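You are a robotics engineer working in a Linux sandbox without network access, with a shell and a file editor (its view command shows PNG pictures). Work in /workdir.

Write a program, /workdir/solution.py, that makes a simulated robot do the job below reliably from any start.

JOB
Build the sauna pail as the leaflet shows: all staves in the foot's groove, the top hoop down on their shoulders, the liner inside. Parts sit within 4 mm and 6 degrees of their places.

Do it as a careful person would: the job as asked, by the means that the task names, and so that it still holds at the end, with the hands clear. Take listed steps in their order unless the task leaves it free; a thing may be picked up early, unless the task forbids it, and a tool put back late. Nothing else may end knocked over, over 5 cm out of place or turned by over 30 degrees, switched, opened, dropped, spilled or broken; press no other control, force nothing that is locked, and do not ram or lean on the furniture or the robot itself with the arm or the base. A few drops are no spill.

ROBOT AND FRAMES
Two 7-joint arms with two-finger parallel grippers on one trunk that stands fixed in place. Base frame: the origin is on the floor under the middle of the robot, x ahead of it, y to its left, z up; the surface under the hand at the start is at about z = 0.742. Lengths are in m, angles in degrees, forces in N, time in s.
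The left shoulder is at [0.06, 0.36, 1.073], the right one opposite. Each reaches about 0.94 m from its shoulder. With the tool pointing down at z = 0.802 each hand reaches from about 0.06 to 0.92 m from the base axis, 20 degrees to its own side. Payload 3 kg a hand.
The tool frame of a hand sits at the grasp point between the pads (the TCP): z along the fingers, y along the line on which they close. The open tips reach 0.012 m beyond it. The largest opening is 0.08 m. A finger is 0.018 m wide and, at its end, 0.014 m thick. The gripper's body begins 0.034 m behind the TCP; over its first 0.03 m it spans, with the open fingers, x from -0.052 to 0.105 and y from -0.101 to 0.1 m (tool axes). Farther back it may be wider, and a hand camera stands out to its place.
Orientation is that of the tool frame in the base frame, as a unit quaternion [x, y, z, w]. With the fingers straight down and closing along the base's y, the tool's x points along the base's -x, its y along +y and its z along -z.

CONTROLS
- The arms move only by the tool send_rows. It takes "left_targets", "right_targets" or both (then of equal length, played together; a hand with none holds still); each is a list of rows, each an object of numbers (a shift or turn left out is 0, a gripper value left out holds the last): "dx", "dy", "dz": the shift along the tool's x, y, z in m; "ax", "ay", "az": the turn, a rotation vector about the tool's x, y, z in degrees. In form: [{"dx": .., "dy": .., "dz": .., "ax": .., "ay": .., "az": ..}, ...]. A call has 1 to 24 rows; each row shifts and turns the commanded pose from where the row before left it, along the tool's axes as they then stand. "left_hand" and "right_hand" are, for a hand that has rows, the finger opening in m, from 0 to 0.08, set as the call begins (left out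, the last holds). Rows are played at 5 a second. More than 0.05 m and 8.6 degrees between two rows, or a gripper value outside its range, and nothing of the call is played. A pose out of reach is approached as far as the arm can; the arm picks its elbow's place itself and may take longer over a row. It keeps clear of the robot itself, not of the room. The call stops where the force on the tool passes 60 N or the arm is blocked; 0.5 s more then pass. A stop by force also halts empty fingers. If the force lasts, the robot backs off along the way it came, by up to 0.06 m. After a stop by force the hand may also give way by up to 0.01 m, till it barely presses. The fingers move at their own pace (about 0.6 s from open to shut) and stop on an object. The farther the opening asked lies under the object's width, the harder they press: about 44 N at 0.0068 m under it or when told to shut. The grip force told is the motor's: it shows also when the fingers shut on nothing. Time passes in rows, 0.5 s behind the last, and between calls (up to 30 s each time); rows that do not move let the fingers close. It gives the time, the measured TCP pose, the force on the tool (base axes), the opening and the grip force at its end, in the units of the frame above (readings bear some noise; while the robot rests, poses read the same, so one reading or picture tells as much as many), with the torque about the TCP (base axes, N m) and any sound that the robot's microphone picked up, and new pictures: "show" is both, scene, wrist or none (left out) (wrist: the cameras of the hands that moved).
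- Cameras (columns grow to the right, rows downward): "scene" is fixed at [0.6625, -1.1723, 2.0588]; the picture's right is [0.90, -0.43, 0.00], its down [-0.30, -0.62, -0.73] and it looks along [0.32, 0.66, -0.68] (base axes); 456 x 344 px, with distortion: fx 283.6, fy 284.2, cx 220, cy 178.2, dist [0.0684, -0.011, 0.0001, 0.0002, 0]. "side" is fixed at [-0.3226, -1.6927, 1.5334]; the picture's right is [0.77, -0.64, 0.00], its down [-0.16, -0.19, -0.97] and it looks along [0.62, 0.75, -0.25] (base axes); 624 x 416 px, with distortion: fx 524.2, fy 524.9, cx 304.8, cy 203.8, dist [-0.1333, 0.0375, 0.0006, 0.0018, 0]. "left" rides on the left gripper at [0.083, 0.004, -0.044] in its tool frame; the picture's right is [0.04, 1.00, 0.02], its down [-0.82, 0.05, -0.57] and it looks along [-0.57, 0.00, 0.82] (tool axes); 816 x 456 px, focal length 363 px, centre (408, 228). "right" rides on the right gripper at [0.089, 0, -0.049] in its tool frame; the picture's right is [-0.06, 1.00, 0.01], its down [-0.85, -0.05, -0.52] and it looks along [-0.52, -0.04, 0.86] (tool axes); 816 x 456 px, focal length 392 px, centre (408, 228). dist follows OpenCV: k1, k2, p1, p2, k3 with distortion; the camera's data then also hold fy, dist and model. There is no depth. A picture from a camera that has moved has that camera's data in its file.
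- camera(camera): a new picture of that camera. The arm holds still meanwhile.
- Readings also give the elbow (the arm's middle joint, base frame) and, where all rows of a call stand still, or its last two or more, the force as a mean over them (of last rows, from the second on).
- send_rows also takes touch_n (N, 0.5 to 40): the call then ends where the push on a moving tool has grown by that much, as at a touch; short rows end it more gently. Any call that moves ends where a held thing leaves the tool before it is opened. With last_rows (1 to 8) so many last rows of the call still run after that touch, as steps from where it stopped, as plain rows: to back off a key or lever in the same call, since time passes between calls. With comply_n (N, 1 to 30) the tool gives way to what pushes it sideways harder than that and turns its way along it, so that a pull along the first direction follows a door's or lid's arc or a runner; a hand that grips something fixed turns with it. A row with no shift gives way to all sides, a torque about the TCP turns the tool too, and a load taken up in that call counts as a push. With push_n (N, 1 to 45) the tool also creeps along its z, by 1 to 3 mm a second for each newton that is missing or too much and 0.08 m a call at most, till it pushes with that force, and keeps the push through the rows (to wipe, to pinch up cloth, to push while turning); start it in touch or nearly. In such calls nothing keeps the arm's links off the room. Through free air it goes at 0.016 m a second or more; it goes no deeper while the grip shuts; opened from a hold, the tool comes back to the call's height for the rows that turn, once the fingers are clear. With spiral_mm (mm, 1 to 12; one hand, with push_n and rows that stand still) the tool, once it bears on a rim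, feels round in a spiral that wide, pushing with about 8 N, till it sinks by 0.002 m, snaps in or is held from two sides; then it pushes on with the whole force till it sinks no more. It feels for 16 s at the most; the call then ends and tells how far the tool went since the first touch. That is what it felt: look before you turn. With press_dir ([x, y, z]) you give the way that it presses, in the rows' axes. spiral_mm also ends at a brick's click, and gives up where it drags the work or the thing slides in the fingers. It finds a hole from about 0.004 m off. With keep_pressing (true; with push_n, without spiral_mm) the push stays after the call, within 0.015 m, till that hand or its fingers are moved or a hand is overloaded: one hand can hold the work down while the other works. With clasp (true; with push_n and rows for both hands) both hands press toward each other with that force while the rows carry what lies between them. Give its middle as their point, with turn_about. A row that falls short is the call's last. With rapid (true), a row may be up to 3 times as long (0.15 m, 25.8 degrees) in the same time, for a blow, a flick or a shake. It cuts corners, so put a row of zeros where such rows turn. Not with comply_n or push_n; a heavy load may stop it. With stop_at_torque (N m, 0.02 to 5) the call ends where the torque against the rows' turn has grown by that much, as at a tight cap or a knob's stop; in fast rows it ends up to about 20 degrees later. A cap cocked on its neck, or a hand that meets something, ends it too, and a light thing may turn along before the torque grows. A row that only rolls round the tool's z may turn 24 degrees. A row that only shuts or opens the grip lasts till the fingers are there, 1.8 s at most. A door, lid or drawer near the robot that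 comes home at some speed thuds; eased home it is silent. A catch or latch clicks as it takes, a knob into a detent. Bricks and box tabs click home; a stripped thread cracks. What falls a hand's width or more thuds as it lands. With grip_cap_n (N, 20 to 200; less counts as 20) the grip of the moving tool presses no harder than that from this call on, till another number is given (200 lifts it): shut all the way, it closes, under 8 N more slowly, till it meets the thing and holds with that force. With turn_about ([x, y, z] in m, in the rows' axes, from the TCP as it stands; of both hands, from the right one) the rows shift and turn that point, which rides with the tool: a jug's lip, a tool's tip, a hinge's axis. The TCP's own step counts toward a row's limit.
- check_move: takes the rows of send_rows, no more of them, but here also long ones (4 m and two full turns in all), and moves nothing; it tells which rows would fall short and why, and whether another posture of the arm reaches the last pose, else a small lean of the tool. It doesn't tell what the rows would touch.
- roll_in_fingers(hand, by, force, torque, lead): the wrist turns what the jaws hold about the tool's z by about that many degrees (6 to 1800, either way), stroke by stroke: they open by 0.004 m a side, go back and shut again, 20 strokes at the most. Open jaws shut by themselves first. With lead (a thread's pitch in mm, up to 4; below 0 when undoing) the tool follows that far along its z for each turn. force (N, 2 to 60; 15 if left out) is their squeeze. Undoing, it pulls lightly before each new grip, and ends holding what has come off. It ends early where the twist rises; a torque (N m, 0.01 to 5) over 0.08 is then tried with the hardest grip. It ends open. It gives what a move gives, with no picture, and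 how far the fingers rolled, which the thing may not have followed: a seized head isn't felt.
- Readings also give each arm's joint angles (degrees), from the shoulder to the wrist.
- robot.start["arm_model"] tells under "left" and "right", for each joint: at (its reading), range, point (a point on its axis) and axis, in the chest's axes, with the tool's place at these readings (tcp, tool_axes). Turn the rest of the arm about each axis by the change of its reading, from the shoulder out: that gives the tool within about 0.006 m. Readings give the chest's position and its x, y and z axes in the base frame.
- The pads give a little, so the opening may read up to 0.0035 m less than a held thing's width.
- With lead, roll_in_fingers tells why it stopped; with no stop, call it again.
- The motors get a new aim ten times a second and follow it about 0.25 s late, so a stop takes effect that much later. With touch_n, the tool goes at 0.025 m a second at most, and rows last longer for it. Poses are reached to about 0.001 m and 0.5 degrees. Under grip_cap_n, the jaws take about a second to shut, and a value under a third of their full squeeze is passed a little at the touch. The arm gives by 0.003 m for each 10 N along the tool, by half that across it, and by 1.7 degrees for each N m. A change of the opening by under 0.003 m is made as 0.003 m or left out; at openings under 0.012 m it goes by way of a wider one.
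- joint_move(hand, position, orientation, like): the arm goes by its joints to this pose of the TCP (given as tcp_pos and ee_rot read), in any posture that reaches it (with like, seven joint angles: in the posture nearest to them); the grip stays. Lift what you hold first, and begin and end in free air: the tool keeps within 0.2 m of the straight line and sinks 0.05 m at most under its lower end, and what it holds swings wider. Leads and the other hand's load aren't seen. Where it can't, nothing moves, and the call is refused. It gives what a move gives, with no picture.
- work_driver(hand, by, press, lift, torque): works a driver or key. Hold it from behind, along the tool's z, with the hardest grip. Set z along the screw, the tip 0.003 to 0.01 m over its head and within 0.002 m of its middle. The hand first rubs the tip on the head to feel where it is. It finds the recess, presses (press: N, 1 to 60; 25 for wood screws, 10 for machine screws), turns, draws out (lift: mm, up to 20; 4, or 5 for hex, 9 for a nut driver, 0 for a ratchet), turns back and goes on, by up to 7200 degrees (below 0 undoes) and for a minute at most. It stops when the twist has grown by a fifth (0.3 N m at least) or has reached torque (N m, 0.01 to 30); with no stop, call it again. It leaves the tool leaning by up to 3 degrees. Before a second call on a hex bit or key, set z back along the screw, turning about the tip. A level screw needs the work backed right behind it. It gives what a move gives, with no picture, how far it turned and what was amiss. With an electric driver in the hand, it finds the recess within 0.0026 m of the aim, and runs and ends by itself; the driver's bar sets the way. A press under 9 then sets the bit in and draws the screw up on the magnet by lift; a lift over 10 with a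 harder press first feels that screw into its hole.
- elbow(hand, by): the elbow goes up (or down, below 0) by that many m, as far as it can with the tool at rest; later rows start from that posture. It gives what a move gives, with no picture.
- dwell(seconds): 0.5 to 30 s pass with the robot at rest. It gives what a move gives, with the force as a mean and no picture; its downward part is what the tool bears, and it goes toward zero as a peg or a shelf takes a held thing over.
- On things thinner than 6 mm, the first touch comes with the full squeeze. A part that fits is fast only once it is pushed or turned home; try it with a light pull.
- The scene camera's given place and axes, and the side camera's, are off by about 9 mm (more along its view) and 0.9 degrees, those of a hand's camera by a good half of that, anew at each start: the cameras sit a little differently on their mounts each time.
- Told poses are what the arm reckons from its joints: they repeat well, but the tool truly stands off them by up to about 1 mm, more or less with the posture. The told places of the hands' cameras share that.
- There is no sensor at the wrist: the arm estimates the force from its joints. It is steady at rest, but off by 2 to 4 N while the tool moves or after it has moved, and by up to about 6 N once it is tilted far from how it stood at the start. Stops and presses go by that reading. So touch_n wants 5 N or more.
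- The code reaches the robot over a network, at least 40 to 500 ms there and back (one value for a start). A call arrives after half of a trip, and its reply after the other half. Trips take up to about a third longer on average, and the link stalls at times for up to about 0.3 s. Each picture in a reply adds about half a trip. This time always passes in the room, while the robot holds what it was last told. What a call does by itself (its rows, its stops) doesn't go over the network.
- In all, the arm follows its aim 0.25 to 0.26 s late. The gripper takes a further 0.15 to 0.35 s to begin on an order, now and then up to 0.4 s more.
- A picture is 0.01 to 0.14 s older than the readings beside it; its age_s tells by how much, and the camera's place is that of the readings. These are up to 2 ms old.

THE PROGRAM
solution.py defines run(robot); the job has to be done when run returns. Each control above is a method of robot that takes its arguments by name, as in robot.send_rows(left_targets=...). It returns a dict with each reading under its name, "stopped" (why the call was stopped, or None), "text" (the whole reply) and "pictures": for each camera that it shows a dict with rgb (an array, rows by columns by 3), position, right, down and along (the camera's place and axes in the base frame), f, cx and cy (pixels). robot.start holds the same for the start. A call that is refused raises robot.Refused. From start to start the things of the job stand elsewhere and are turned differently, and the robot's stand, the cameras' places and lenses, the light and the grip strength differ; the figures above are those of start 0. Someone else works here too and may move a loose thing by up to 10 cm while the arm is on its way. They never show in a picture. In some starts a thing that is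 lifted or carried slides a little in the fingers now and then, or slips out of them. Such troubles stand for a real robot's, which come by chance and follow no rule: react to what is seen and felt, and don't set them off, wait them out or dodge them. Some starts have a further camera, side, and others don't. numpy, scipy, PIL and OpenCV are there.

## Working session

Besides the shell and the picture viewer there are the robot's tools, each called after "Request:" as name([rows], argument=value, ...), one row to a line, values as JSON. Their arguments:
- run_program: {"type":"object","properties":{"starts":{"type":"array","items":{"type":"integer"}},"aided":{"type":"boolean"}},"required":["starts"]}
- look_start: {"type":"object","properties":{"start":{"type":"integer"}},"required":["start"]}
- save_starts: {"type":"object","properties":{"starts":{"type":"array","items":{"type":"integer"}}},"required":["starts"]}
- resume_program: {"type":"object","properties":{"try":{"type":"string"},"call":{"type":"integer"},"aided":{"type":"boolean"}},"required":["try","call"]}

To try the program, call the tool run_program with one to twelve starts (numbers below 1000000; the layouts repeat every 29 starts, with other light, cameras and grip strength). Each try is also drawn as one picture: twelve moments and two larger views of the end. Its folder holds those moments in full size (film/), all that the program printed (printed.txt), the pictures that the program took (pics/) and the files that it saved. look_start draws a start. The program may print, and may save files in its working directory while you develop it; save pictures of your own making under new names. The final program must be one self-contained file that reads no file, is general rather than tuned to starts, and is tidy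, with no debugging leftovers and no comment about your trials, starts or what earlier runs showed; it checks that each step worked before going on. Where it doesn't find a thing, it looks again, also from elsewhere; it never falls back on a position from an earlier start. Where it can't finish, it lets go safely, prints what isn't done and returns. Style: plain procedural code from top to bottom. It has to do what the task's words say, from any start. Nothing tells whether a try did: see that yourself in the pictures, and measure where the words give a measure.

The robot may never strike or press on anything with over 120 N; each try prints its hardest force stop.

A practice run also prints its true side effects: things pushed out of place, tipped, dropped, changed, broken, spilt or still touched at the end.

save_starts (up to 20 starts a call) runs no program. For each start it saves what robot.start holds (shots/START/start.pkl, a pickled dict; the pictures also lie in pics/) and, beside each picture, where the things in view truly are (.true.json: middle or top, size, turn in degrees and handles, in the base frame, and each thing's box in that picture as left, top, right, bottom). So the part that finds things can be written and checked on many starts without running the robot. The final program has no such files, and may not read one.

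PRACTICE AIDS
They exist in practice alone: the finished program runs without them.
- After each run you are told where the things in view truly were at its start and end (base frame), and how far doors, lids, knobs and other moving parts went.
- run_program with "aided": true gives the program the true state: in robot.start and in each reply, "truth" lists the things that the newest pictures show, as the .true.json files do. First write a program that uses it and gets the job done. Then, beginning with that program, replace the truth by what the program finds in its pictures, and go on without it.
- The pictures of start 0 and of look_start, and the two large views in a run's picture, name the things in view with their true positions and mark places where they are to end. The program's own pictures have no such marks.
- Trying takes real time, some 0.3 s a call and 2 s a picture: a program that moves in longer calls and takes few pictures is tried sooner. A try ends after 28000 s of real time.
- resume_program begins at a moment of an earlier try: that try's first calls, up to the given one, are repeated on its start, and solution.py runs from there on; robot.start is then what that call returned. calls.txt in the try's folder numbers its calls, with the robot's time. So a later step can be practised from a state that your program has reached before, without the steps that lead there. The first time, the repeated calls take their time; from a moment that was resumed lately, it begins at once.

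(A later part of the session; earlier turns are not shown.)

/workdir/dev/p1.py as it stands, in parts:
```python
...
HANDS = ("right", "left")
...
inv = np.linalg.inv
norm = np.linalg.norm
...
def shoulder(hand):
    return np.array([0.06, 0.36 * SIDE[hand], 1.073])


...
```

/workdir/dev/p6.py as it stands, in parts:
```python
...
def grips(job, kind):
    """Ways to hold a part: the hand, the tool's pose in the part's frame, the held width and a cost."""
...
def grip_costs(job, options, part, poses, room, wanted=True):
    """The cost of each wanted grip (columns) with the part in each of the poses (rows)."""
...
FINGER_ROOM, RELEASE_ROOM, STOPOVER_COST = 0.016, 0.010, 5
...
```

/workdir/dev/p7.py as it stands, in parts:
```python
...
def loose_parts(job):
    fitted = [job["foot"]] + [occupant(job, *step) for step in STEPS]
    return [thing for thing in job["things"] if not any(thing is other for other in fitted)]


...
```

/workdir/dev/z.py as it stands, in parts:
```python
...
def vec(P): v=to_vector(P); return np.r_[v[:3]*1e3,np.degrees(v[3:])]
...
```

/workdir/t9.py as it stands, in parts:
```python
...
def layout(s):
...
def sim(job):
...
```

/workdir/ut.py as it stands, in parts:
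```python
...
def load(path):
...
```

```bash
cd /workdir && cat dev/p7.py dev/z.py; cat rs.py ed.py lg.sh
```

```text
# ---------------------------------------------------------------- moving a part

def misfit(job, part, seat):
    """How far a part is from a seat: sideways (m), upward at its highest (m) and in angle (degrees)."""
    offset = inv(seat) @ part["pose"]
    shape = SHAPES[part["kind"]]
    points = job["scale"] * np.vstack([shape["middle"], *shape["corners"]])
    moved = apply(offset, points) - points
    return norm(moved[0, :2]), moved[:, 2].max(), tilt_of(offset) if part["kind"] == "liner" else difference(seat, part["pose"])[1]


def nearest_seat(job, part, slot):
    return max(seats(job, part["kind"], slot), key=lambda seat: seat[:3, 0] @ part["pose"][:3, 0])


def occupant(job, kind, slot):
    """The part that has entered this seat, even if it is not fully down, or None."""
    for part in job["things"]:
        if part["kind"] == kind:
            aside, high, angle = misfit(job, part, nearest_seat(job, part, slot))
            if aside < 0.008 and angle < 12 and -0.005 < high < {"hoop": 0.03, "liner": 0.05}.get(kind, 0.024):
                return part
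    return None


def loose_parts(job):
    fitted = [job["foot"]] + [occupant(job, *step) for step in STEPS]
    return [thing for thing in job["things"] if not any(thing is other for other in fitted)]


def pick_up(job, hand, part, grip):
    """Grip the part and draw it out of its place, looking twice on the way whether it is still there."""
    take_turn(job, hand)
    grasp = part["pose"] @ grip["pose"]
    travel(job, hand, within_reach(hand, grasp, job["board"][2, 3] + TRAVEL_HEIGHT), opening=grip["width"] + FINGER_ROOM)
    views = observe(job, [hand])
    if not all_in_place(job, views) or not move(job, hand, [raised(grasp, 0.035)], step=0.025):
        return False
    views += observe(job, [hand])
    if not all_in_place(job, views[1:]):
        return False
    fit(job, views, [part], [leeway(part, (0.7, 0.7, 0.3), (0.1, 0.1, 0.7))], (4, 3, 2), others(job, part))
    true(job,part,'before grasp')
    if move(job, hand, [part["pose"] @ grip["pose"]], step=0.005, touch=8):
        part["hold"] = inv(job["tool"][hand]) @ part["pose"]
        part["hold"][1, 3] = inv(grip["pose"])[1, 3]
        if abs(set_fingers(job, hand, 0.0) - grip["width"]) < 0.004 and holding(job, hand):
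            job["held"] = part
            return bear(job, hand, part, [raised(job["aim"][hand], 0.03)], step=0.01)
    lose(job, part)
    return False


def holding(job, hand):
    return job["reply"][hand + "_gripper_width"] > 0.001 and job["reply"][hand + "_grip_force"] > 5


def bear(job, hand, part, goals, **options):
    """Move with a part in the fingers. False if the move did not end as planned."""
    arrived = move(job, hand, goals, **options)
    part["pose"] = job["tool"][hand] @ part["hold"]
    return arrived and holding(job, hand)


def see_held(job, hand, part):
    """Measure how the part sits in the fingers now."""
    views = observe(job, HANDS, part)
    tool = views[HANDS.index(hand)]["pose"]
    part["pose"] = tool @ part["hold"]
    true(job,part,'held, predicted')
    quality = track(job, views, part, (2.5, 0.6, 2.5), (1.5, 3, 1), inv(part["hold"]))
    for _ in range(4):
        if quality < 0.6:
            quality = track(job, views, part, (6, 0.6, 6), (1.5, 9, 1), inv(part["hold"]))
    log('held',round(quality,2),vec(inv(tool)@part['pose']@inv(part['hold'])),*[np.array(support(job,[v],part,others(job,part))) for v in views])
    true(job,part,'held, seen')
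    if quality > STILL_THERE:
        part["hold"] = inv(tool) @ part["pose"]
    return quality > STILL_THERE


def carry(job, hand, part, goal):
    """Lift the part over all that is on the way, and bring it above the goal."""
    start, end = job["aim"][hand], goal @ inv(part["hold"])
    cloud, way = surroundings(job, part), np.linspace(part["pose"][:2, 3], goal[:2, 3], 30)
    below = cKDTree(way).query(cloud[:, :2])[0] < (0.06 if part["kind"] in ("stave", "handle") else 0.2)
    hang = max(start[2, 3] - cloud_of(job, part)[:, 2].min(), end[2, 3] - goal[2, 3])
    height = max(job["board"][2, 3] + TRAVEL_HEIGHT, cloud[below, 2].max(initial=0) + hang + 0.03)
    lift = [raised(start, 0.09)] if height > start[2, 3] + 0.09 else []
    return bear(job, hand, part, lift + [within_reach(hand, start, height), within_reach(hand, end, height)])


def release_cost(job, hand, part, goal):
    """The cost of letting the part go at the goal, held as it now is."""
    opening = job["reply"][hand + "_gripper_width"] + RELEASE_ROOM
    return pose_cost(job, hand, release_pose(job, part, goal) @ inv(part["hold"]), opening, surroundings(job, part), 0.3 * MM)


def put_in(job, hand, part, goal):
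    """Bring the part to the mouth of its seat, a little aside of what it has to pass, and feel it down."""
    far = job["foot"]["pose"][:3, 1]
    aside, mouth, enough = {"hoop": (0.01 * far, 0.033, 0.021), "liner": (-0.005 * far, 0.095, 0.004)}.get(
        part["kind"], (-0.005 * goal[:3, 1], 0.032, 0.004))
    if on_board(job, goal):
        aside, mouth, enough = 0 * far, 0.02, 0.004
    if not (carry(job, hand, part, shift(*aside) @ goal) and see_held(job, hand, part) and np.isfinite(release_cost(job, hand, part, goal))):
        return False
    for nudge in ((0, 0), (0, 1.3), (0, -1.3), (1.3, 0.5), (-1.3, 0.5), (0, 2.6), (0, -2.6)):
        above = shift(*aside) @ raised(goal, mouth) @ inv(part["hold"])
        if job["aim"][hand][2, 3] > above[2, 3] + 0.03:
            bear(job, hand, part, [raised(above, min(0.085, job["aim"][hand][2, 3] - above[2, 3]))], step=0.02)
        if not bear(job, hand, part, [above], step=0.005, touch=8) or not see_held(job, hand, part):
            return False
        seat = goal @ shift(nudge[0] * MM, nudge[1] * MM, 0) @ inv(part["hold"])
        bear(job, hand, part, [raised(seat, mouth - 0.002)], step=0.002, degrees=1.0)
        if bear(job, hand, part, [raised(seat, 0.005)], step=0.003, touch=7, loaded=True):
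            bear(job, hand, part, [raised(seat, -0.005)], step=0.001, touch=6, loaded=True)
        if not holding(job, hand):
            return False
        log('depth',nudge,round((part["pose"][2, 3] - goal[2, 3])*1e3,1))
        if part["pose"][2, 3] - goal[2, 3] < enough:
            return True
        bear(job, hand, part, [raised(seat, mouth)], step=0.01)
    return False


def draw_back(job, hand):
    height = job["board"][2, 3] + TRAVEL_HEIGHT
    if job["aim"][hand][2, 3] < height - 0.03:
        move(job, hand, [raised(job["aim"][hand], 0.03)], step=0.01)
        move(job, hand, [within_reach(hand, job["aim"][hand], height)])


def see_at_rest(job, part):
    """See where a part has come to rest that the hand has just left."""
    views, middle = observe(job, HANDS, part), shift(*SHAPES[part["kind"]]["middle"])
    quality = track(job, views, part, (1.5, 1.5, 4), (2, 2, 1), middle)
    for _ in range(4):
        if quality < 0.6:
            quality = track(job, views, part, (3, 3, 8), (4, 4, 3), middle)
    log('rest',round(quality,2),*[np.array(support(job,[v],part,others(job,part))) for v in views]); true(job,part,'rest')
    if quality < STILL_THERE:
        lose(job, part)


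def put_down(job, hand, part, origin):
    """Bring a part that could not be fitted to a free place or back to its own; failing that, lower it till it touches."""
    place = min(free_places(job, part) + [origin], key=lambda pose: release_cost(job, hand, part, pose))
    log('PUT DOWN',vec(inv(job['board'])@place))
    if not put_in(job, hand, part, place) and holding(job, hand):
        lowest = within_reach(hand, job["aim"][hand], job["board"][2, 3] + 0.015)
        bear(job, hand, part, [lowest], step=0.004, touch=7, loaded=True)


def transfer(job, plan):
    """Carry out a plan. Whatever happens, the hand ends empty and high, and the part seen or noted as lost."""
    hand, part, grip, origin = plan["grip"]["hand"], plan["part"], plan["grip"], plan["part"]["pose"]
    job["held"], part["presses"] = None, 0
    if not (pick_up(job, hand, part, grip) and put_in(job, hand, part, plan["goal"])):
        log('FAILED',holding(job,hand))
        job["failed grips"].append(grip["name"])
        if job["held"] and holding(job, hand):
            put_down(job, hand, part, origin)
    if job["reply"][hand + "_grip_force"] > 5:
        set_fingers(job, hand, max(grip["width"], job["reply"][hand + "_gripper_width"]) + RELEASE_ROOM)
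    draw_back(job, hand)
    if job["held"]:
        see_at_rest(job, part)


def press_down(job, part, seat):
    """Press once with shut fingers where the part stands high, harder with each try."""
    part["presses"] = part.get("presses", 0) + 1
    plan = plan_press(job, part, seat)
    if plan is None:
        return
    hand, seated, offset = plan
    force = min(42, 12 + 3 * part["presses"])
    if part["kind"] == "hoop" and offset[2] > 0.009:
        # Until the hoop is flush with the staves' tips, the fingers can stand squarely on it.
        seated, offset = shift(*0.006 * unit((seat - seated)[:2, 3]), 0.006) @ seated, offset - 0.006 * UP
    start = shift(*offset) @ raised(seated, 0.004)
    take_turn(job, hand)
    travel(job, hand, within_reach(hand, start, job["board"][2, 3] + TRAVEL_HEIGHT), opening=0.0)
    move(job, hand, [raised(start, 0.02)], step=0.025)
    observe(job, [hand])
    if move(job, hand, [start], step=0.004, touch=10):
        move(job, hand, [seated, raised(seated, -0.001 - 0.0003 * force)], step=0.001, touch=min(force, 40), loaded=True)
    log('press',hand,force,offset*1e3,vec(inv(job['board'])@seated)[:3],tool_numbers(hand,seated)[3:],'end',(job['tool'][hand]-seated)[:3,3]*1e3,job['reply'][hand+'_wrist_force'])
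    draw_back(job, hand)
    see_at_rest(job, part)


# ---------------------------------------------------------------- the job

def is_fitted(job, kind, slot):
    part = occupant(job, kind, slot)
    if part is None:
        return False
    aside, high, angle = misfit(job, part, nearest_seat(job, part, slot))
    return aside < 0.0035 and angle < 5 and high < min(0.0035, 0.0018 + 0.0001 * part.get("presses", 0) if kind == "hoop" else 0.003)


def open_steps(job):
    return [step for step in STEPS if not is_fitted(job, *step)]


def inspect(job):
    """Measure all fitted parts again, from three sides."""
    views = look_around(job, raised(job["foot"]["pose"], 0.07)[:3, 3])
    for step in STEPS:
        part = occupant(job, *step)
        if part:
            quality = track(job, views, part, (0.7, 0.7, 2), (1, 1, 0.5), shift(*SHAPES[part["kind"]]["middle"]))
            log('inspect',step,np.array(support(job,views,part,others(job,part))),np.array(misfit(job,part,nearest_seat(job,part,step[1])))*[1e3,1e3,1]); true(job,part,'inspect')


def work_on(job, kind, slot):
    """Do the next thing toward filling this seat. False if there is no way to."""
    part = occupant(job, kind, slot)
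    if part and part.get("presses", 0) < (12 if kind == "hoop" else 3):
        mark(job,'press',None,None)
        press_down(job, part, nearest_seat(job, part, slot))
        log('misfit',np.array(misfit(job,part,nearest_seat(job, part, slot)))*[1e3,1e3,1])
        return True
    parts = [part] if part else [loose for loose in loose_parts(job) if loose["kind"] == kind]
    plan = plan_step(job, parts, kind, slot)
    mark(job,kind,slot,plan)
    if plan:
        transfer(job, plan)
        log('misfit',np.array(misfit(job,plan['part'],plan['goal']))*[1e3,1e3,1])
    return plan is not None


def build(job):
    """Follow the leaflet, inspecting the pail before the hoop goes on and at the end."""
    inspected = set()
    for _ in range(70):
        if not find_lost(job):
            return
        steps = open_steps(job)
        if len(steps) in {0, 2} - inspected:
            mark(job,'inspect',None,None)
            inspected.add(len(steps))
            inspect(job)
        elif not steps or not work_on(job, *steps[0]):
            return


def run(robot):
    job = {"robot": robot, "tool": {}, "mount": {}, "parked": set(), "scale": 1.0, "failed grips": [],
           "error": {hand: np.eye(4) for hand in HANDS}, "fingers": {hand: np.eye(4) for hand in HANDS},
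           "random": np.random.default_rng(0)}
    JOB.append(job)
    note_reply(job, robot.start)
    job["aim"] = dict(job["tool"])
    views = [make_view(job, camera, picture) for camera, picture in robot.start["pictures"].items()]
    if not find_kit(job, views):
        return
    log('scale',job['scale'],[vec(inv(m['told'])@m['pose']) for m in job['mount'].values()])
    build(job)
    mark(job,'end',None,None)
    log('OPEN',open_steps(job))
    for hand in HANDS:
        park(job, hand)

import pickle,traceback,time,copy
np.set_printoptions(suppress=True,linewidth=200,precision=2,legacy='1.25')
class Trouble(Exception): pass
JOB=[];REC=[];TRUTH=[];STATES=[];LINES=[]
KINDS={'long handle stave':'handle','pail stave':'stave','copper top hoop':'hoop','black pail liner':'liner','pail foot':'foot'}
def vec(P): v=to_vector(P); return np.r_[v[:3]*1e3,np.degrees(v[3:])]
def log(*a): LINES.append(f'[{len(REC)}] '+' '.join(map(str,a)))
def true(job,part,what):
    c=apply(part['pose'],[0,0,job['scale']*MM*dict(stave=53,handle=86,hoop=8.6,liner=51,foot=14.5)[part['kind']]])
    T=[t for t in TRUTH if KINDS.get(t['name'])==part['kind']]
    if T:
        t=min(T,key=lambda t:norm(t['centre']-c)); yaw=np.degrees(np.arctan2(part['pose'][1,0],part['pose'][0,0]))
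        log('   TRUE',what,'err',(c-t['centre'])@part['pose'][:3,:3]*1e3,'yaw',round((yaw-t['yaw']+22.5)%45-22.5,1),'tilt',round(tilt_of(part['pose']),1),t['tilt'])
def mark(job,kind,slot,plan):
    STATES.append((len(REC),copy.deepcopy({k:v for k,v in job.items() if k not in('robot','reply')})))
    if plan: log('=====',kind,slot,plan['grip']['hand'],'w',round(plan['grip']['width']*1e3),'cost',round(plan['cost'],1),'stop' if on_board(job,plan['goal']) else '',vec(inv(job['board'])@plan['part']['pose'])[[0,1,5]].round(),tool_numbers(plan['grip']['hand'],plan['part']['pose']@plan['grip']['pose']),tool_numbers(plan['grip']['hand'],plan['goal']@plan['grip']['pose']))
    else: log('=====',kind)
class Spy:
    def __init__(s,r): s.r=r; s.start=r.start; s.Refused=r.Refused
    def __getattr__(s,name):
        def call(**k):
            r=getattr(s.r,name)(**k)
            REC.append((name,k,{**r,'pictures':{c:{a:b for a,b in p.items() if a!='rgb'} for c,p in r.get('pictures',{}).items()}}))
            if name=='camera': TRUTH.extend(r.get('truth',[]))
            elif name!='check_move':
                TRUTH.clear(); h=k.get('hand') or ('left' if 'left_targets' in k else 'right')
                if r['stopped'] or 'ound' in r['text']: log('  stop',h[0],r['time_s'],(r['stopped'] or '')[:110].replace('the force on the tool changed by as much as was asked; the commanded pose now','touch'),r[h+'_wrist_force'],r[h+'_gripper_width'],[l for l in r['text'].split('\n') if 'ound' in l] or '')
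            return r
        return call
_move=move
def move(job,hand,goals,*a,**k):
    ok=_move(job,hand,goals,*a,**k)
    if not ok and not job['reply']['stopped']: log('  SHORT',hand,vec(inv(goals[-1])@job['tool'][hand]),job['reply'][hand+'_joint angles'],np.array(spare_reach(hand,goals[-1])))
    return ok
_run=run
RESUME=None
_find_kit=find_kit
def find_kit(job,views):
    if not RESUME: return _find_kit(job,views)
    import base64,zlib
    job.update(pickle.loads(zlib.decompress(base64.b85decode(RESUME)))); note_reply(job,job['robot'].start); return True
def run(robot):
    spy=Spy(robot)
    try: _run(spy)
    except Trouble:
        log('TROUBLE'); job=JOB[0]
        for h in HANDS: snap(job,h)
        spy.camera(camera='scene')
    except Exception: log('CRASH',traceback.format_exc())
    pickle.dump((robot.start,REC,STATES),open('rec.pkl','wb'))
    open('log.txt','w').write('\n'.join(LINES)+'\n')
# python3 rs.py RUN CALL [extra.py]: builds solution.py that resumes with the marked state at that call
from rp import *
import base64,zlib
R=Run(sys.argv[1]); n=int(sys.argv[2]); j=[j for m,j in R.states if m==n][-1]
open('/tmp/resume.py','w').write('RESUME=%r\n'%base64.b85encode(zlib.compress(pickle.dumps(j)))+(open(sys.argv[3]).read() if sys.argv[3:] else ''))
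os.system('sh mk.sh /tmp/resume.py')
import re
def sub(f,*pairs):
    f='/workdir/dev/'+f+'.py'; s=open(f).read()
    for a,b in zip(pairs[::2],pairs[1::2]):
        assert a in s,(f,a)
        s=s.replace(a,b)
    open(f,'w').write(s)
def fn(f,name,new):
    f='/workdir/dev/'+f+'.py'; s=open(f).read()
    a=s.index('def %s('%name); m=re.compile(r'\n\n+(?=\S)|\n*\Z').search(s,a)
    open(f,'w').write(s[:a]+new.strip('\n')+s[m.start():] if new else s[:a]+s[m.end():])
for d in "$@"; do echo "#### $d"; grep -v -E 'cand|views|TRUE|check|held 0\.[6-9]|stop .* touch|depth \(0, 0\) -?[01]\.|rest 0\.[6-9]|foot|pads|scale|== press|\] inspect|^chest' runs/$d/log.txt | sed -E 's/  +/ /g; s/\[ /[/g; s/(===== .* cost [0-9.]+ [a-z]* ?\[[^]]*\]).*/\1/' | awk '/misfit/{sub(/^\[[0-9]+\] misfit/," ->"); printf "%s",$0; next} {printf "\n%s",substr($0,1,190)} END{print ""}'; done
```

```bash
cd /workdir; cat t9.py t18.py rp.py sv.py; ls runs
```

```text
from rp import *
from tr import truth
def layout(s):
    d=pickle.load(open(f'shots/{s}/start.pkl','rb')); job=dict(tool={},mount={},error={h:np.eye(4) for h in HANDS},fingers={h:np.eye(4) for h in HANDS},random=np.random.default_rng(0)); job['failed grips']=[]; note_reply(job,d)
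    V=[make_view(job,c,p) for c,p in d['pictures'].items()]
    T=truth(s); job['scale']=[t['size'][2]/.172 for t in T if 'long' in t['name']][0]
    job['things']=[dict(kind=KIND[t['name']],pose=tp(t)) for t in T if t['name'] in KIND]
    F=[t for t in job['things'] if t['kind']=='foot']
    if not F:
        P=find_board(job,V); P[2,3]=job['things'][0]['pose'][2,3]
        if s==2: P=shift(.805,-.139,P[2,3])@turn('z',-105)
        F=[dict(kind='foot',pose=P)]; job['things']+=F
    job['foot']=F[0]; job['board']=F[0]['pose']; job['rails']=dict(kind='rails',pose=job['board'])
    return job
def sim(job):
    o=[]
    for kind,slot in STEPS:
        for _ in range(4):
            parts=[t for t in loose_parts(job) if t['kind']==kind]
            if not parts: o.append('-'); break
            p=plan_step(job,parts,kind,slot)
            if not p: o.append(f'{kind[:2]}{slot}:NONE'); break
            p['part']['pose']=p['goal']; g=p['grip']
            o.append(f"{p['part']['kind'][:2] if p['part']['kind']!='stave' else slot}{g['hand'][0].upper()}{'e' if g['width']>.03 else ''}{round(tilt_of(g['pose']@turn('y',180)))}({p['cost']:.1f})"+('>'+str(vec(inv(job['board'])@p['goal'])[[0,1,5]].round().astype(int)) if on_board(job,p['goal']) else '')+(f'T{tilt_of(p["goal"]):.0f}' if tilt_of(p['goal'])>1 else ''))
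            if not on_board(job,p['goal']):
                p['part']['pose']=nearest_seat(job,p['part'],slot)
                if kind=='hoop':
                    S=p['part']['pose']; F=job['foot']['pose']; q=''
                    for a in range(8):
                        Z=raised(F@turn('z',-45*a),.087); pp=plan_press(job,p['part'].update(pose=Z@turn('x',1.5)@inv(Z)@S) or p['part'],S)
                        v=apply(inv(F),pp[1][:3,3]); q+=str(int(round(np.degrees(np.arctan2(v[0],v[1]))/45))%8)
                    p['part']['pose']=S; o.append('P'+q)
                break
    return ' '.join(o)
if __name__=='__main__':
  for s in map(int,sys.argv[1:]):
    job=layout(s); t0=time.time()
    print(s,len(job['things']),job['board'][:2,3],sim(job),round(time.time()-t0),flush=True)
from rp import *
R=Run('014_start2'); job=R.job(210); print([c for c in R.cams if c>161])
c=[c for c in R.cams if c>161][:3]
V=line_up(job,[R.view(i,job) for i in c])
for t in R.truth(c):
    if t['t']['tilt']>10: print(t['t'])
for x in (-61,0):
    o=job['board']@shift(x*MM,-.129,0)@turn('z',-90); t0=time.time()
    if missing(job,'stave'): find_among(job,V,'stave',fallen_poses(job,o,45,range(-30,31,10),[s*t for s in (-1,1) for t in range(18,100,8)],(-12,0,12),(-10,0,10)))
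    print(time.time()-t0,missing(job,'stave'))
F=[t for t in job['things'] if tilt_of(t['pose'])>10]
for t in F: print(apply(t['pose'],[0,0,.053*job['scale']]),tilt_of(t['pose']),t['pose'][2,:3])
grid([draw(job,v,F,others(job,None),z=2,crop=(apply(job['board'],[.03,-.13,0]),560,480)) for v in V],3)
from ut import *
def log(*a): print(*a)
def true(*a): pass
def mark(*a): pass
import ut
ut.log=log; ut.true=true; ut.mark=mark; ut.JOB=[]
np.set_printoptions(legacy='1.25')
class Run:
    """recorded try: .view(i,job) gives the view of call index i (0-based), .job(i) the last marked state before it"""
    def __init__(s,d):
        s.d=d=glob.glob(f'/workdir/runs/{d}')[0]; s.start,s.rec,s.states=pickle.load(open(d+'/rec.pkl','rb'))
        fs=sorted((f for f in glob.glob(d+'/pics/*.png') if '/000_' not in f),key=lambda f:int(f.split('/')[-1].split('_')[0]))
        s.cams=[i for i,r in enumerate(s.rec) if r[0]=='camera']; s.files=dict(zip(s.cams,fs[-len(s.cams):]))
    def job(s,i): 
        import copy
        return copy.deepcopy(([j for n,j in s.states if n<=i] or [s.states[0][1]])[-1])
    def rgb(s,i): return cv2.imread(s.files[i])[...,::-1].copy()
    def view(s,i,job):
        j=i
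        while j>=0 and s.rec[j][0] in('camera','check_move'): j-=1
        note_reply(job,s.rec[j][2] if j>=0 else s.start)
        c=s.rec[i][1]['camera']; rgb=s.rgb(i); v=make_view(job,c,{**s.rec[i][2]['pictures'][c],'rgb':rgb}); v['rgb']=rgb; v['i']=i; v['age']=s.rec[i][2]['pictures'][c].get('age_s')
        return v
    def truth(s,idx):
        T=[]
        for i in idx:
            for t in s.rec[i][2].get('truth',[]):
                if t['name'] in KIND and not any(b['name']==t['name'] and norm(np.subtract(b['centre'],t['centre']))<.003 for b in T): T.append(t)
        return [dict(kind=KIND[t['name']],pose=tp(t),t=t) for t in T]
    def fresh(s):
        job=dict(tool={},mount={},error={h:np.eye(4) for h in HANDS},fingers={h:np.eye(4) for h in HANDS},aim={h:np.eye(4) for h in HANDS},random=np.random.default_rng(0),scale=1.0); note_reply(job,s.start)
        job['board']=find_board(job,[make_view(job,c,p) for c,p in s.start['pictures'].items()]); return job
# python3 sv.py RUN a b [scale]: calls a..b and their pictures
from rp import *
R=Run(sys.argv[1]); z=float(sys.argv[2]); ims=[]
for rng in sys.argv[3:]:
  a,b=(list(map(int,rng.split('-')))*2)[:2]
  for i in range(a,min(b+1,len(R.rec))):
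    n,k,r=R.rec[i]
    if n=='camera':
        im=cv2.resize(R.rgb(i)[...,::-1],(int(816*z),int(456*z)),interpolation=cv2.INTER_AREA); cv2.putText(im,f"{i}{k['camera'][0]}",(4,18),0,.6,(0,255,255),2); ims.append(im)
    elif n!='dwell':
        h=k.get('hand') or ('left' if 'left_targets' in k else 'right')
        print(i,n[:5],h[0],[(len(y) if isinstance(y,list) else round(y,3) if isinstance(y,float) else y) for x,y in k.items()],r[h+'_tcp_pos'],r[h+'_gripper_width'],r[h+'_grip_force'],r[h+'_wrist_force'],(r['stopped'] or '')[:50])
if ims: grid(ims,min(len(ims),2 if z>.55 else 3))
003_start0
004_start1
005_start14
006_start0
007_start0
008_start0
009_start0
010_start0
011_start0
011_start10
011_start12
011_start13
011_start16
011_start18
011_start2
011_start7
012_start3
013_start13
013_start3
013_start7
014_start13
014_start16
014_start2
014_start7
```

View /workdir/start0/pics/000_scene.png

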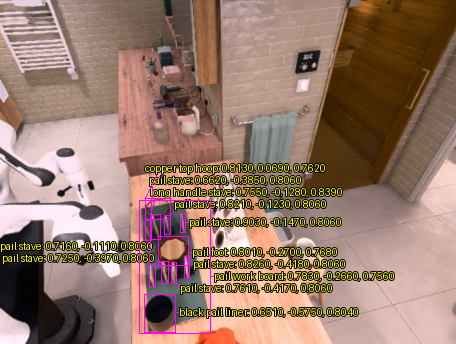

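```bash
cd /workdir && cat ut.py | head -50; python3 -c "
import pickle
d=pickle.load(open('shots/0/start.pkl','rb'))
for h in ('left','right'):
    m=d['arm_model'][h]
    print(h,[k for k in m])
    for j in m['joints']: print(j)
    print(m['tcp'])
"; grep -rn "check_move" dev/*.py *.py | head; grep -h -i -A2 "check" runs/00[3-9]*/printed.txt | head -20 | cut -c1-400
```

```text
import os,pickle,sys,time
os.environ['OMP_NUM_THREADS']='1';os.environ['OPENBLAS_NUM_THREADS']='1'
import glob
for _f in sorted(glob.glob('/workdir/dev/p[0-9]*.py')): exec(compile(open(_f).read(),_f,'exec'))
np.set_printoptions(suppress=True,linewidth=200,precision=2)
KIND={'long handle stave':'handle','pail stave':'stave','copper top hoop':'hoop','black pail liner':'liner','pail foot':'foot'}
def tp(t): return shift(t['centre'][0],t['centre'][1],t['foot_top_z'][0])@turn('z',t['yaw'])
def vec(P): v=to_vector(P); return np.r_[v[:3]*1e3,np.degrees(v[3:])]
def load(path):
    L=pickle.load(open(path,'rb'))
    job=dict(tool={},mount={},error={h:np.eye(4) for h in HANDS},fingers={h:np.eye(4) for h in HANDS},aim={h:np.eye(4) for h in HANDS},random=np.random.default_rng(0),scale=1.0)
    V=[];T=[]
    for e in L:
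        job['reply']=e['reply']; job['tool']=e['tool']
        v=make_view(job,e['camera'],e['picture']); v['rgb']=e['picture']['rgb']; V.append(v)
        for t in e['reply'].get('truth',[]):
            if not any(b['name']==t['name'] and b.get('centre')==t.get('centre') for b in T): T.append(t)
    k=[t['size'][0]/.732 for t in T if 'board' in t['name']] or [t['size'][2]/.172 for t in T if 'long' in t['name']]
    return job,V,[dict(kind=KIND[t['name']],pose=tp(t),t=t) for t in T if t['name'] in KIND],k[0]
def draw(job,view,things,scenery=(),z=2,crop=None):
    im=cv2.resize(np.ascontiguousarray(view['rgb'][...,::-1]),None,fx=z,fy=z,interpolation=cv2.INTER_CUBIC)
    for t in things:
        e,o=edges_in_view(job,view,t,[*things,*scenery])
        px=project(job,view,apply(t['pose'],job['scale']*e[:,0]))[0]
        for p,q in zip(px,o): cv2.circle(im,tuple(np.round(((p+.5)*z-.5)*16).astype(int)),14,(255,255,0) if q else (255,0,255),-1,cv2.LINE_AA,4)
    if crop is not None:
        c=(project(job,view,crop[0])[0]*z).astype(int); w,h=crop[1:]
        im=cv2.getRectSubPix(im,(w,h),(float(c[0]),float(c[1])))
    return im
def grid(ims,n=2,name='m.png'):
    ims=list(ims)
    while len(ims)%n: ims.append(ims[0]*0)
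    cv2.imwrite(name,np.vstack([np.hstack(ims[i:i+n]) for i in range(0,len(ims),n)]))
left ['at', 'range', 'point', 'axis', 'slides', 'tcp', 'tool_axes']
dev/explore2.py:74:    print(robot.check_move(left_targets=[dict(dz=-0.2),dict(dx=-0.3),dict(az=200)]))
dev/explore2.py:75:    print(robot.check_move(left_targets=[dict(dz=-0.2),dict(az=170)]))
dev/explore2.py:76:    print(robot.check_move(left_targets=[dict(dz=-0.2)]))
dev/z.py:26:            elif name!='check_move':
jj.py:5:    if n in('camera','check_move'): continue
rp.py:20:        while j>=0 and s.rec[j][0] in('camera','check_move'): j-=1
solution.py:1386:            elif name!='check_move':Traceback (most recent call last):
  File "<string>", line 7, in <module>
    for j in m['joints']: print(j)
             ~^^^^^^^^^^
KeyError: 'joints'
```

```bash
cd /workdir && (timeout 560 python3 t9.py 0 1 2 3 4 5 6 7 8 > /tmp/a.txt 2>&1 & timeout 560 python3 t9.py 9 10 11 12 13 14 15 16 17 18 > /tmp/b.txt 2>&1; wait; cat /tmp/a.txt /tmp/b.txt)
```

```text
0 11 [ 0.8  -0.27] haRe15(2.6) 1R15(2.4) 2R0(0.0) 3R0(0.0) 4R8(0.4) 7R25(2.2) 6R0(2.2) 5Re25(8.7)>[   0 -125    0] 5R0(0.0) hoR0(1.5) P11234566 liR0(1.8) 29
1 11 [0.77 0.02] haR8(10.6)>[   0 -128   45] haLe30(4.2) 1R15(2.1) 2R8(0.2) 3R0(0.0) 4L0(0.0) 7L15(2.2) 6L0(0.0) 5Re20(7.1)>[   0 -128    0] 5L0(0.0) hoL0(0.0) P72234567 liR0(1.7) 34
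2 11 [ 0.81 -0.14] haRe25(3.6) 1Le20(9.2)>[   0 -129  -90] 1R20(7.9)>[ -62 -129  -90] 1R15(1.6) 2R0(0.0) 3R8(0.7) 4R15(1.9) 7R0(17.5)>[   0 -129 -135] 7L50(12.5)T4 6R15(0.6) st5:NONE hoL25(6.0) P11235556 liR0(0.0) 47
3 11 [ 0.71 -0.26] haR15(0.6) 1R25(1.9) 2R0(0.0) 3R0(0.0) 4R0(0.0) 7R20(2.0) 6R8(0.3) 5R0(0.2) hoR0(0.0) P71234567 liR0(1.8) 39
4 11 [ 0.73 -0.16] haRe0(2.5) 1R15(2.7) 2R0(0.0) 3R0(0.0) 4R0(0.0) 7R20(1.6) 6R0(0.0) 5Re20(7.1)>[   0 -119    0] 5R0(0.1) hoL8(1.3) P11234567 liR0(1.9) 46
5 11 [ 0.75 -0.11] haR20(1.7) 1R8(3.6) 2R0(0.0) 3R0(0.1) 4R8(1.8) 7R25(2.3) 6L15(1.6) 5Le20(7.0)>[ -59 -122    0] 5R0(0.0) hoL0(0.3) P11234566 liR0(1.9) 43
6 11 [ 0.74 -0.02] haLe20(4.7) 1R8(2.6) 2R0(0.0) 3R0(0.0) 4L8(0.2) 7L15(1.9) 6R8(1.8) 5R15(0.9) hoR0(0.0) P11234567 liR0(1.8) 37
7 11 [0.74 0.07] haL25(2.4) 1R15(2.9) 2R8(0.2) 3L0(0.0) 4L0(0.0) 7L25(1.9) 6Re8(6.2)>[   0 -119    0] 6L0(0.0) 5Re15(6.6)>[   0 -119  180] 5L0(0.1) hoL0(0.0) P72234567 liR0(1.9) 45
8 11 [ 0.73 -0.2 ] haR0(0.0) 1R15(2.7) 2R0(0.0) 3R0(0.0) 4R0(0.0) 7R25(2.6) 6R0(0.0) 5R20(3.1) hoR0(0.0) P71234567 liR0(1.9) 42
9 11 [0.78 0.06] haR0(8.6)>[   0 -129 -135] haL30(3.6) 1R30(3.9) 2R15(0.6) 3L0(0.0) 4L0(1.0) 7L15(1.6) 6Re8(6.4)>[   0 -129    0] 6L0(0.0) 5Re25(7.7)>[   0 -129  135] 5L0(0.0) hoL0(0.0) P72234567 liR0(2.1) 32
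10 11 [ 0.71 -0.36] haR0(0.0) 1R25(1.9) 2R0(0.0) 3R0(0.0) 4R8(0.2) 7R8(3.8) 6R0(0.0) 5R8(2.6) hoR8(1.0) P71234567 liR0(1.8) 37
11 11 [ 0.77 -0.05] haRe25(3.6) 1R15(1.6) 2R0(0.0) 3R0(0.0) 4L8(0.2) 7L15(2.0) 6R15(2.0) 5L25(8.0)>[   0 -129    0] 5R0(0.0) hoL0(0.0) P11234566 liR0(1.7) 35
12 11 [ 0.81 -0.21] haRe20(3.0) 1R15(2.7) 2R0(0.0) 3R0(0.0) 4R0(0.1) 7R25(3.0) 6Re15(6.7)>[   0 -121    0] 6R8(0.2) 5R35(7.1) hoR0(0.0) P11234566 liR8(2.5) 31
13 11 [ 0.76 -0.14] haR15(1.6) 1R25(1.9) 2R0(0.0) 3R0(0.0) 4R0(0.0) 7R25(1.9) 6R0(0.1) 5Re25(8.2)>[   0 -121    0] 5R0(0.0) hoL8(1.9) P11234566 liR0(1.9) 36
14 11 [ 0.7  -0.21] haR0(0.0) 1R15(1.9) 2R0(0.0) 3R0(0.0) 4R8(0.4) 7R15(2.2) 6R0(0.0) 5R0(0.4) hoR0(0.0) P71234567 liR0(1.8) 40
15 11 [ 0.73 -0.28] haR8(0.2) 1R15(2.2) 2R0(0.0) 3R0(0.0) 4R0(0.0) 7R15(2.7) 6R0(0.0) 5R20(5.5) hoR20(4.5) P71234567 liR0(1.7) 33
16 11 [0.78 0.02] haLe25(5.4) 1R20(2.5) 2R8(0.2) 3R0(0.0) 4L0(0.0) 7L25(1.9) 6R20(1.7) liR20(4.4)>[253 -86   0] 5Re20(7.4)>[   0 -126    0] 5L0(0.0) hoL0(0.0) P72234567 liR0(1.8) 33
17 11 [ 0.79 -0.09] haRe25(3.6) 1R25(1.9) 2R0(0.1) 3R0(0.0) 4R0(0.3) 7R35(5.5) 6Re20(7.3)>[   0 -127    0] 6R8(0.2) 5Le20(7.4)>[   0 -127    0] 5R0(0.0) hoL0(1.5) P12234566 liR0(1.8) 31
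18 11 [ 0.73 -0.2 ] haR8(0.2) 1R15(2.1) 2R0(0.0) 3R0(0.0) 4R0(0.0) 7R35(3.4) 6R0(0.0) 5R8(2.8) hoL15(2.9) P71234567 liR0(1.8) 38
```

```bash
cd /workdir && python3 -c "
import pickle
d=pickle.load(open('shots/0/start.pkl','rb'))
for h in ('left','right'):
    print(h,d['arm_model'][h])
"; grep -l "check_move" runs/*/calls.txt; tail -5 runs/004_start1/printed.txt | cut -c1-1200; tail -5 runs/005*/printed.txt | cut -c1-1200
cat > t19.py <<'E'
from t9 import *
job=layout(2)
for t in job['things']: print(t['kind'],vec(inv(job['board'])@t['pose'])[[0,1,5]],[round(norm((t['pose'][:3,3]-shoulder(h))[:2]),3) for h in HANDS])
O=grips(job,'stave')
for t in job['things']:
    if t['kind']=='stave':
        c=grip_costs(job,O,t,[t['pose']],FINGER_ROOM)[0]+[g['cost'] for g in O]
        print(vec(inv(job['board'])@t['pose'])[[0,1,5]],np.isfinite(c).sum(),c.min())
print(sim(job))
for t in loose_parts(job): print(t['kind'],vec(inv(job['board'])@t['pose'])[[0,1,5]])
E
python3 t19.py
```

```text
left {'at': [30.61, -1.46, 5.15, 128.14, 0.21, 53.36, 35.55], 'range': [[-164.0, 164.0], [-99.0, 99.0], [-164.0, 164.0], [6.0, 174.0], [-164.0, 164.0], [-33.0, 179.0], [-209.0, 119.0]], 'point': [[0.06, 0.36, 0.0], [0.06, 0.36, 0.0], [0.0531, 0.3641, 0.3159], [0.12, 0.3159, 0.318], [0.4101, 0.1075, 0.1548], [0.4101, 0.1075, 0.1548], [0.4815, 0.0562, 0.0477]], 'axis': [[0.0, 0.0, -1.0], [0.5092, 0.8607, 0.0], [0.0219, -0.013, -0.9997], [0.5843, 0.8115, 0.0023], [-0.6516, 0.4675, 0.5974], [0.5825, 0.8128, -0.0007], [0.001, 0.0001, 1.0]], 'slides': [False, False, False, False, False, False, False], 'tcp': [0.4814, 0.0562, -0.0523], 'tool_axes': [[-1.0, 0.0014, 0.001], [0.0014, 1.0, -0.0001], [-0.001, -0.0001, -1.0]]}
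right {'at': [-7.87, -9.79, 0.21, 128.93, 0.06, 60.94, -7.75], 'range': [[-164.0, 164.0], [-99.0, 99.0], [-164.0, 164.0], [6.0, 174.0], [-164.0, 164.0], [-33.0, 179.0], [-209.0, 119.0]], 'point': [[0.06, -0.36, 0.0], [0.06, -0.36, 0.0], [0.0068, -0.3526, 0.3114], [0.0874, -0.3635, 0.3254], [0.4596, -0.4136, 0.2105], [0.4596, -0.4136, 0.2105], [0.5466, -0.4253, 0.1034]], 'axis': [[0.0, 0.0, 1.0], [0.1369, 0.9906, 0.0], [-0.1684, 0.0233, 0.9854], [0.1333, 0.9911, -0.0006], [0.8656, -0.1167, -0.487], [0.1338, 0.991, 0.0003], [-0.0014, 0.0005, -1.0]], 'slides': [False, False, False, False, False, False, False], 'tcp': [0.5465, -0.4253, 0.0034], 'tool_axes': [[-1.0, -0.0011, 0.0014], [-0.0011, 1.0, 0.0005], [-0.0014, 0.0005, -1.0]]}
runs/004_start1/calls.txt
go left [0.5712 0.152  0.8941] err [-0.3 -0.6  1. ] [-0.13  0.3   0.11] None [92.7, 36.0, -56.3, 136.8, 66.0, 1.0, -9.1]
go left [0.631  0.1611 0.9215] err [-0.6 -0.2 -0.1] [ 0.32 -0.08 -0.16] None [69.1, 41.9, -60.1, 104.0, 42.0, 69.7, 1.2]
{'stopped': None, 'text': 'left hand would fall short: row 2, 3 (row 2: the arm is stretched; short by 0.194 m and 0.0 degrees; no clear posture reaches the last pose from here)', 'left hand would fall short': 'row 2, 3 (row 2: the arm is stretched; short by 0.194 m and 0.0 degrees; no clear posture reaches the last pose from here)', 'truth': [{'name': 'long handle stave', 'centre': [0.803, -0.124, 0.843], 'size': [0.06, 0.01, 0.176], 'yaw': -81.0, 'tilt': 0, 'foot_top_z': [0.755, 0.931]}, {'name': 'pail stave', 'centre': [0.867, -0.113, 0.809], 'size': [0.06, 0.01, 0.109], 'yaw': -81.0, 'tilt': 0, 'foot_top_z': [0.755, 0.864]}, {'name': 'pail stave', 'centre': [0.608, 0.152, 0.809], 'size': [0.06, 0.01, 0.109], 'yaw': -79.0, 'tilt': 0, 'foot_top_z': [0.755, 0.864]}, {'name': 'pail stave',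 'centre': [0.738, -0.134, 0.809], 'size': [0.06, 0.01, 0.109], 'yaw': 99.0, 'tilt': 0, 'foot_top_z': [0.755, 0.864]}, {'name': 'pail stave', 'centre': [0.674, -0.144, 0.809], 'size': [0.06, 0.01, 0.109], 'yaw': 99.0, 'tilt': 0, 'foot_top_z': [0.755, 0.864]}, {'name': 'pail stave', 'centre': [0.822, 0.17, 0.809], 'size': [0.06, 0.01, 0.109], 'yaw': 99.0, 'tilt': 0, 'foot_top_z': [0.755, 0.864]}, {
{'stopped': None, 'text': 'every row is in reach', 'every row is in reach': '', 'truth': [{'name': 'long handle stave', 'centre': [0.803, -0.124, 0.843], 'size': [0.06, 0.01, 0.176], 'yaw': -81.0, 'tilt': 0, 'foot_top_z': [0.755, 0.931]}, {'name': 'pail stave', 'centre': [0.867, -0.113, 0.809], 'size': [0.06, 0.01, 0.109], 'yaw': -81.0, 'tilt': 0, 'foot_top_z': [0.755, 0.864]}, {'name': 'pail stave', 'centre': [0.608, 0.152, 0.809], 'size': [0.06, 0.01, 0.109], 'yaw': -79.0, 'tilt': 0, 'foot_top_z': [0.755, 0.864]}, {'name': 'pail stave', 'centre': [0.738, -0.134, 0.809], 'size': [0.06, 0.01, 0.109], 'yaw': 99.0, 'tilt': 0, 'foot_top_z': [0.755, 0.864]}, {'name': 'pail stave', 'centre': [0.674, -0.144, 0.809], 'size': [0.06, 0.01, 0.109], 'yaw': 99.0, 'tilt': 0, 'foot_top_z': [0.755, 0.864]}, {'name': 'pail stave', 'centre': [0.822, 0.17, 0.809], 'size': [0.06, 0.01, 0.109], 'yaw': 99.0, 'tilt': 0, 'foot_top_z': [0.755, 0.864]}, {'name': 'pail stave', 'centre': [0.693, 0.149, 0.809], 'size': [0.06, 0.01, 0.109], 'yaw': 99.0, 'tilt': 0, 'foot_top_z': [0.755, 0.864]}, {'name': 'pail stave', 'centre': [0.758, 0.16, 0.809], 'size': [0.06, 0.01, 0.109], 'yaw': -81.0, 'tilt': 0, 'foot_to
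{'stopped': None, 'text': 'every row is in reach', 'every row is in reach': '', 'truth': [{'name': 'long handle stave', 'centre': [0.803, -0.124, 0.843], 'size': [0.06, 0.01, 0.176], 'yaw': -81.0, 'tilt': 0, 'foot_top_z': [0.755, 0.931]}, {'name': 'pail stave', 'centre': [0.867, -0.113, 0.809], 'size': [0.06, 0.01, 0.109], 'yaw': -81.0, 'tilt': 0, 'foot_top_z': [0.755, 0.864]}, {'name': 'pail stave', 'centre': [0.608, 0.152, 0.809], 'size': [0.06, 0.01, 0.109], 'yaw': -79.0, 'tilt': 0, 'foot_top_z': [0.755, 0.864]}, {'name': 'pail stave', 'centre': [0.738, -0.134, 0.809], 'size': [0.06, 0.01, 0.109], 'yaw': 99.0, 'tilt': 0, 'foot_top_z': [0.755, 0.864]}, {'name': 'pail stave', 'centre': [0.674, -0.144, 0.809], 'size': [0.06, 0.01, 0.109], 'yaw': 99.0, 'tilt': 0, 'foot_top_z': [0.755, 0.864]}, {'name': 'pail stave', 'centre': [0.822, 0.17, 0.809], 'size': [0.06, 0.01, 0.109], 'yaw': 99.0, 'tilt': 0, 'foot_top_z': [0.755, 0.864]}, {'name': 'pail stave', 'centre': [0.693, 0.149, 0.809], 'size': [0.06, 0.01, 0.109], 'yaw': 99.0, 'tilt': 0, 'foot_top_z': [0.755, 0.864]}, {'name': 'pail stave', 'centre': [0.758, 0.16, 0.809], 'size': [0.06, 0.01, 0.109], 'yaw': -81.0, 'tilt': 0, 'foot_to
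right_joint angles: [4.1, 3.9, 2.1, 125.0, 0.0, 51.1, 6.2]
right_elbow: [0.163, -0.3499, 1.383]
right joints allow a turn about the tool's z of: [110.0, -210.0]
chest position: [-0.0, 0.0001, 1.0728]
chest axes: [[1.0, 0.0, -0.0001], [0.0, 1.0, 0.0], [0.0001, 0.0, 1.0]] ['stopped', 'text', 'time_s', 'left_tcp_pos', 'left_ee_rot', 'left_wrist_force', 'left_moment', 'left_gripper_width', 'left_grip_force', 'left_joint angles', 'left_elbow', 'right_tcp_pos', 'right_ee_rot', 'right_wrist_force', 'right_moment', 'right_gripper_width', 'right_grip_force', 'right_joint angles', 'right_elbow', "right joints allow a turn about the tool's z of", 'chest position', 'chest axes', 'truth', 'pictures']
handle [-143.05 -119.08 -180.  ] [0.773, 0.744]
stave [143.23  79.79  -0.  ] [0.787, 1.024]
stave [146.5  -13.55  -1.  ] [0.699, 0.942]
stave [ 131.86  -51.63 -180.  ] [0.67, 0.901]
stave [ 145.07 -116.42 -180.  ] [0.605, 0.851]
stave [-149.31   -6.88   -6.  ] [0.859, 0.853]
stave [-142.94  -53.83   -0.  ] [0.82, 0.808]
stave [-138.5   57.1    8. ] [0.902, 0.918]
hoop [-372.75  -19.13  -18.  ] [1.01, 0.834]
liner [ 290.   -108.64   17.  ] [0.566, 0.94]
foot [ 0.  0. -0.] [0.777, 0.897]
[143.23  79.79  -0.  ] 167 0.679375759258051
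[146.5  -13.55  -1.  ] 188 1.0
[ 131.86  -51.63 -180.  ] 160 1.0
[ 145.07 -116.42 -180.  ] 228 0.0
[-149.31   -6.88   -6.  ] 29 2.56148889351255
[-142.94  -53.83   -0.  ] 23 6.864987727608652
[-138.5   57.1    8. ] 0 inf
haRe25(3.6) 1Le20(9.2)>[   0 -129  -90] 1R20(7.9)>[ -62 -129  -90] 1R15(1.6) 2R0(0.0) 3R8(0.7) 4R15(1.9) 7R0(17.5)>[   0 -129 -135] 7L50(12.5)T4 6R15(0.6) st5:NONE hoL25(6.0) P11235556 liR0(0.0)
stave [-138.5   57.1    8. ]
```

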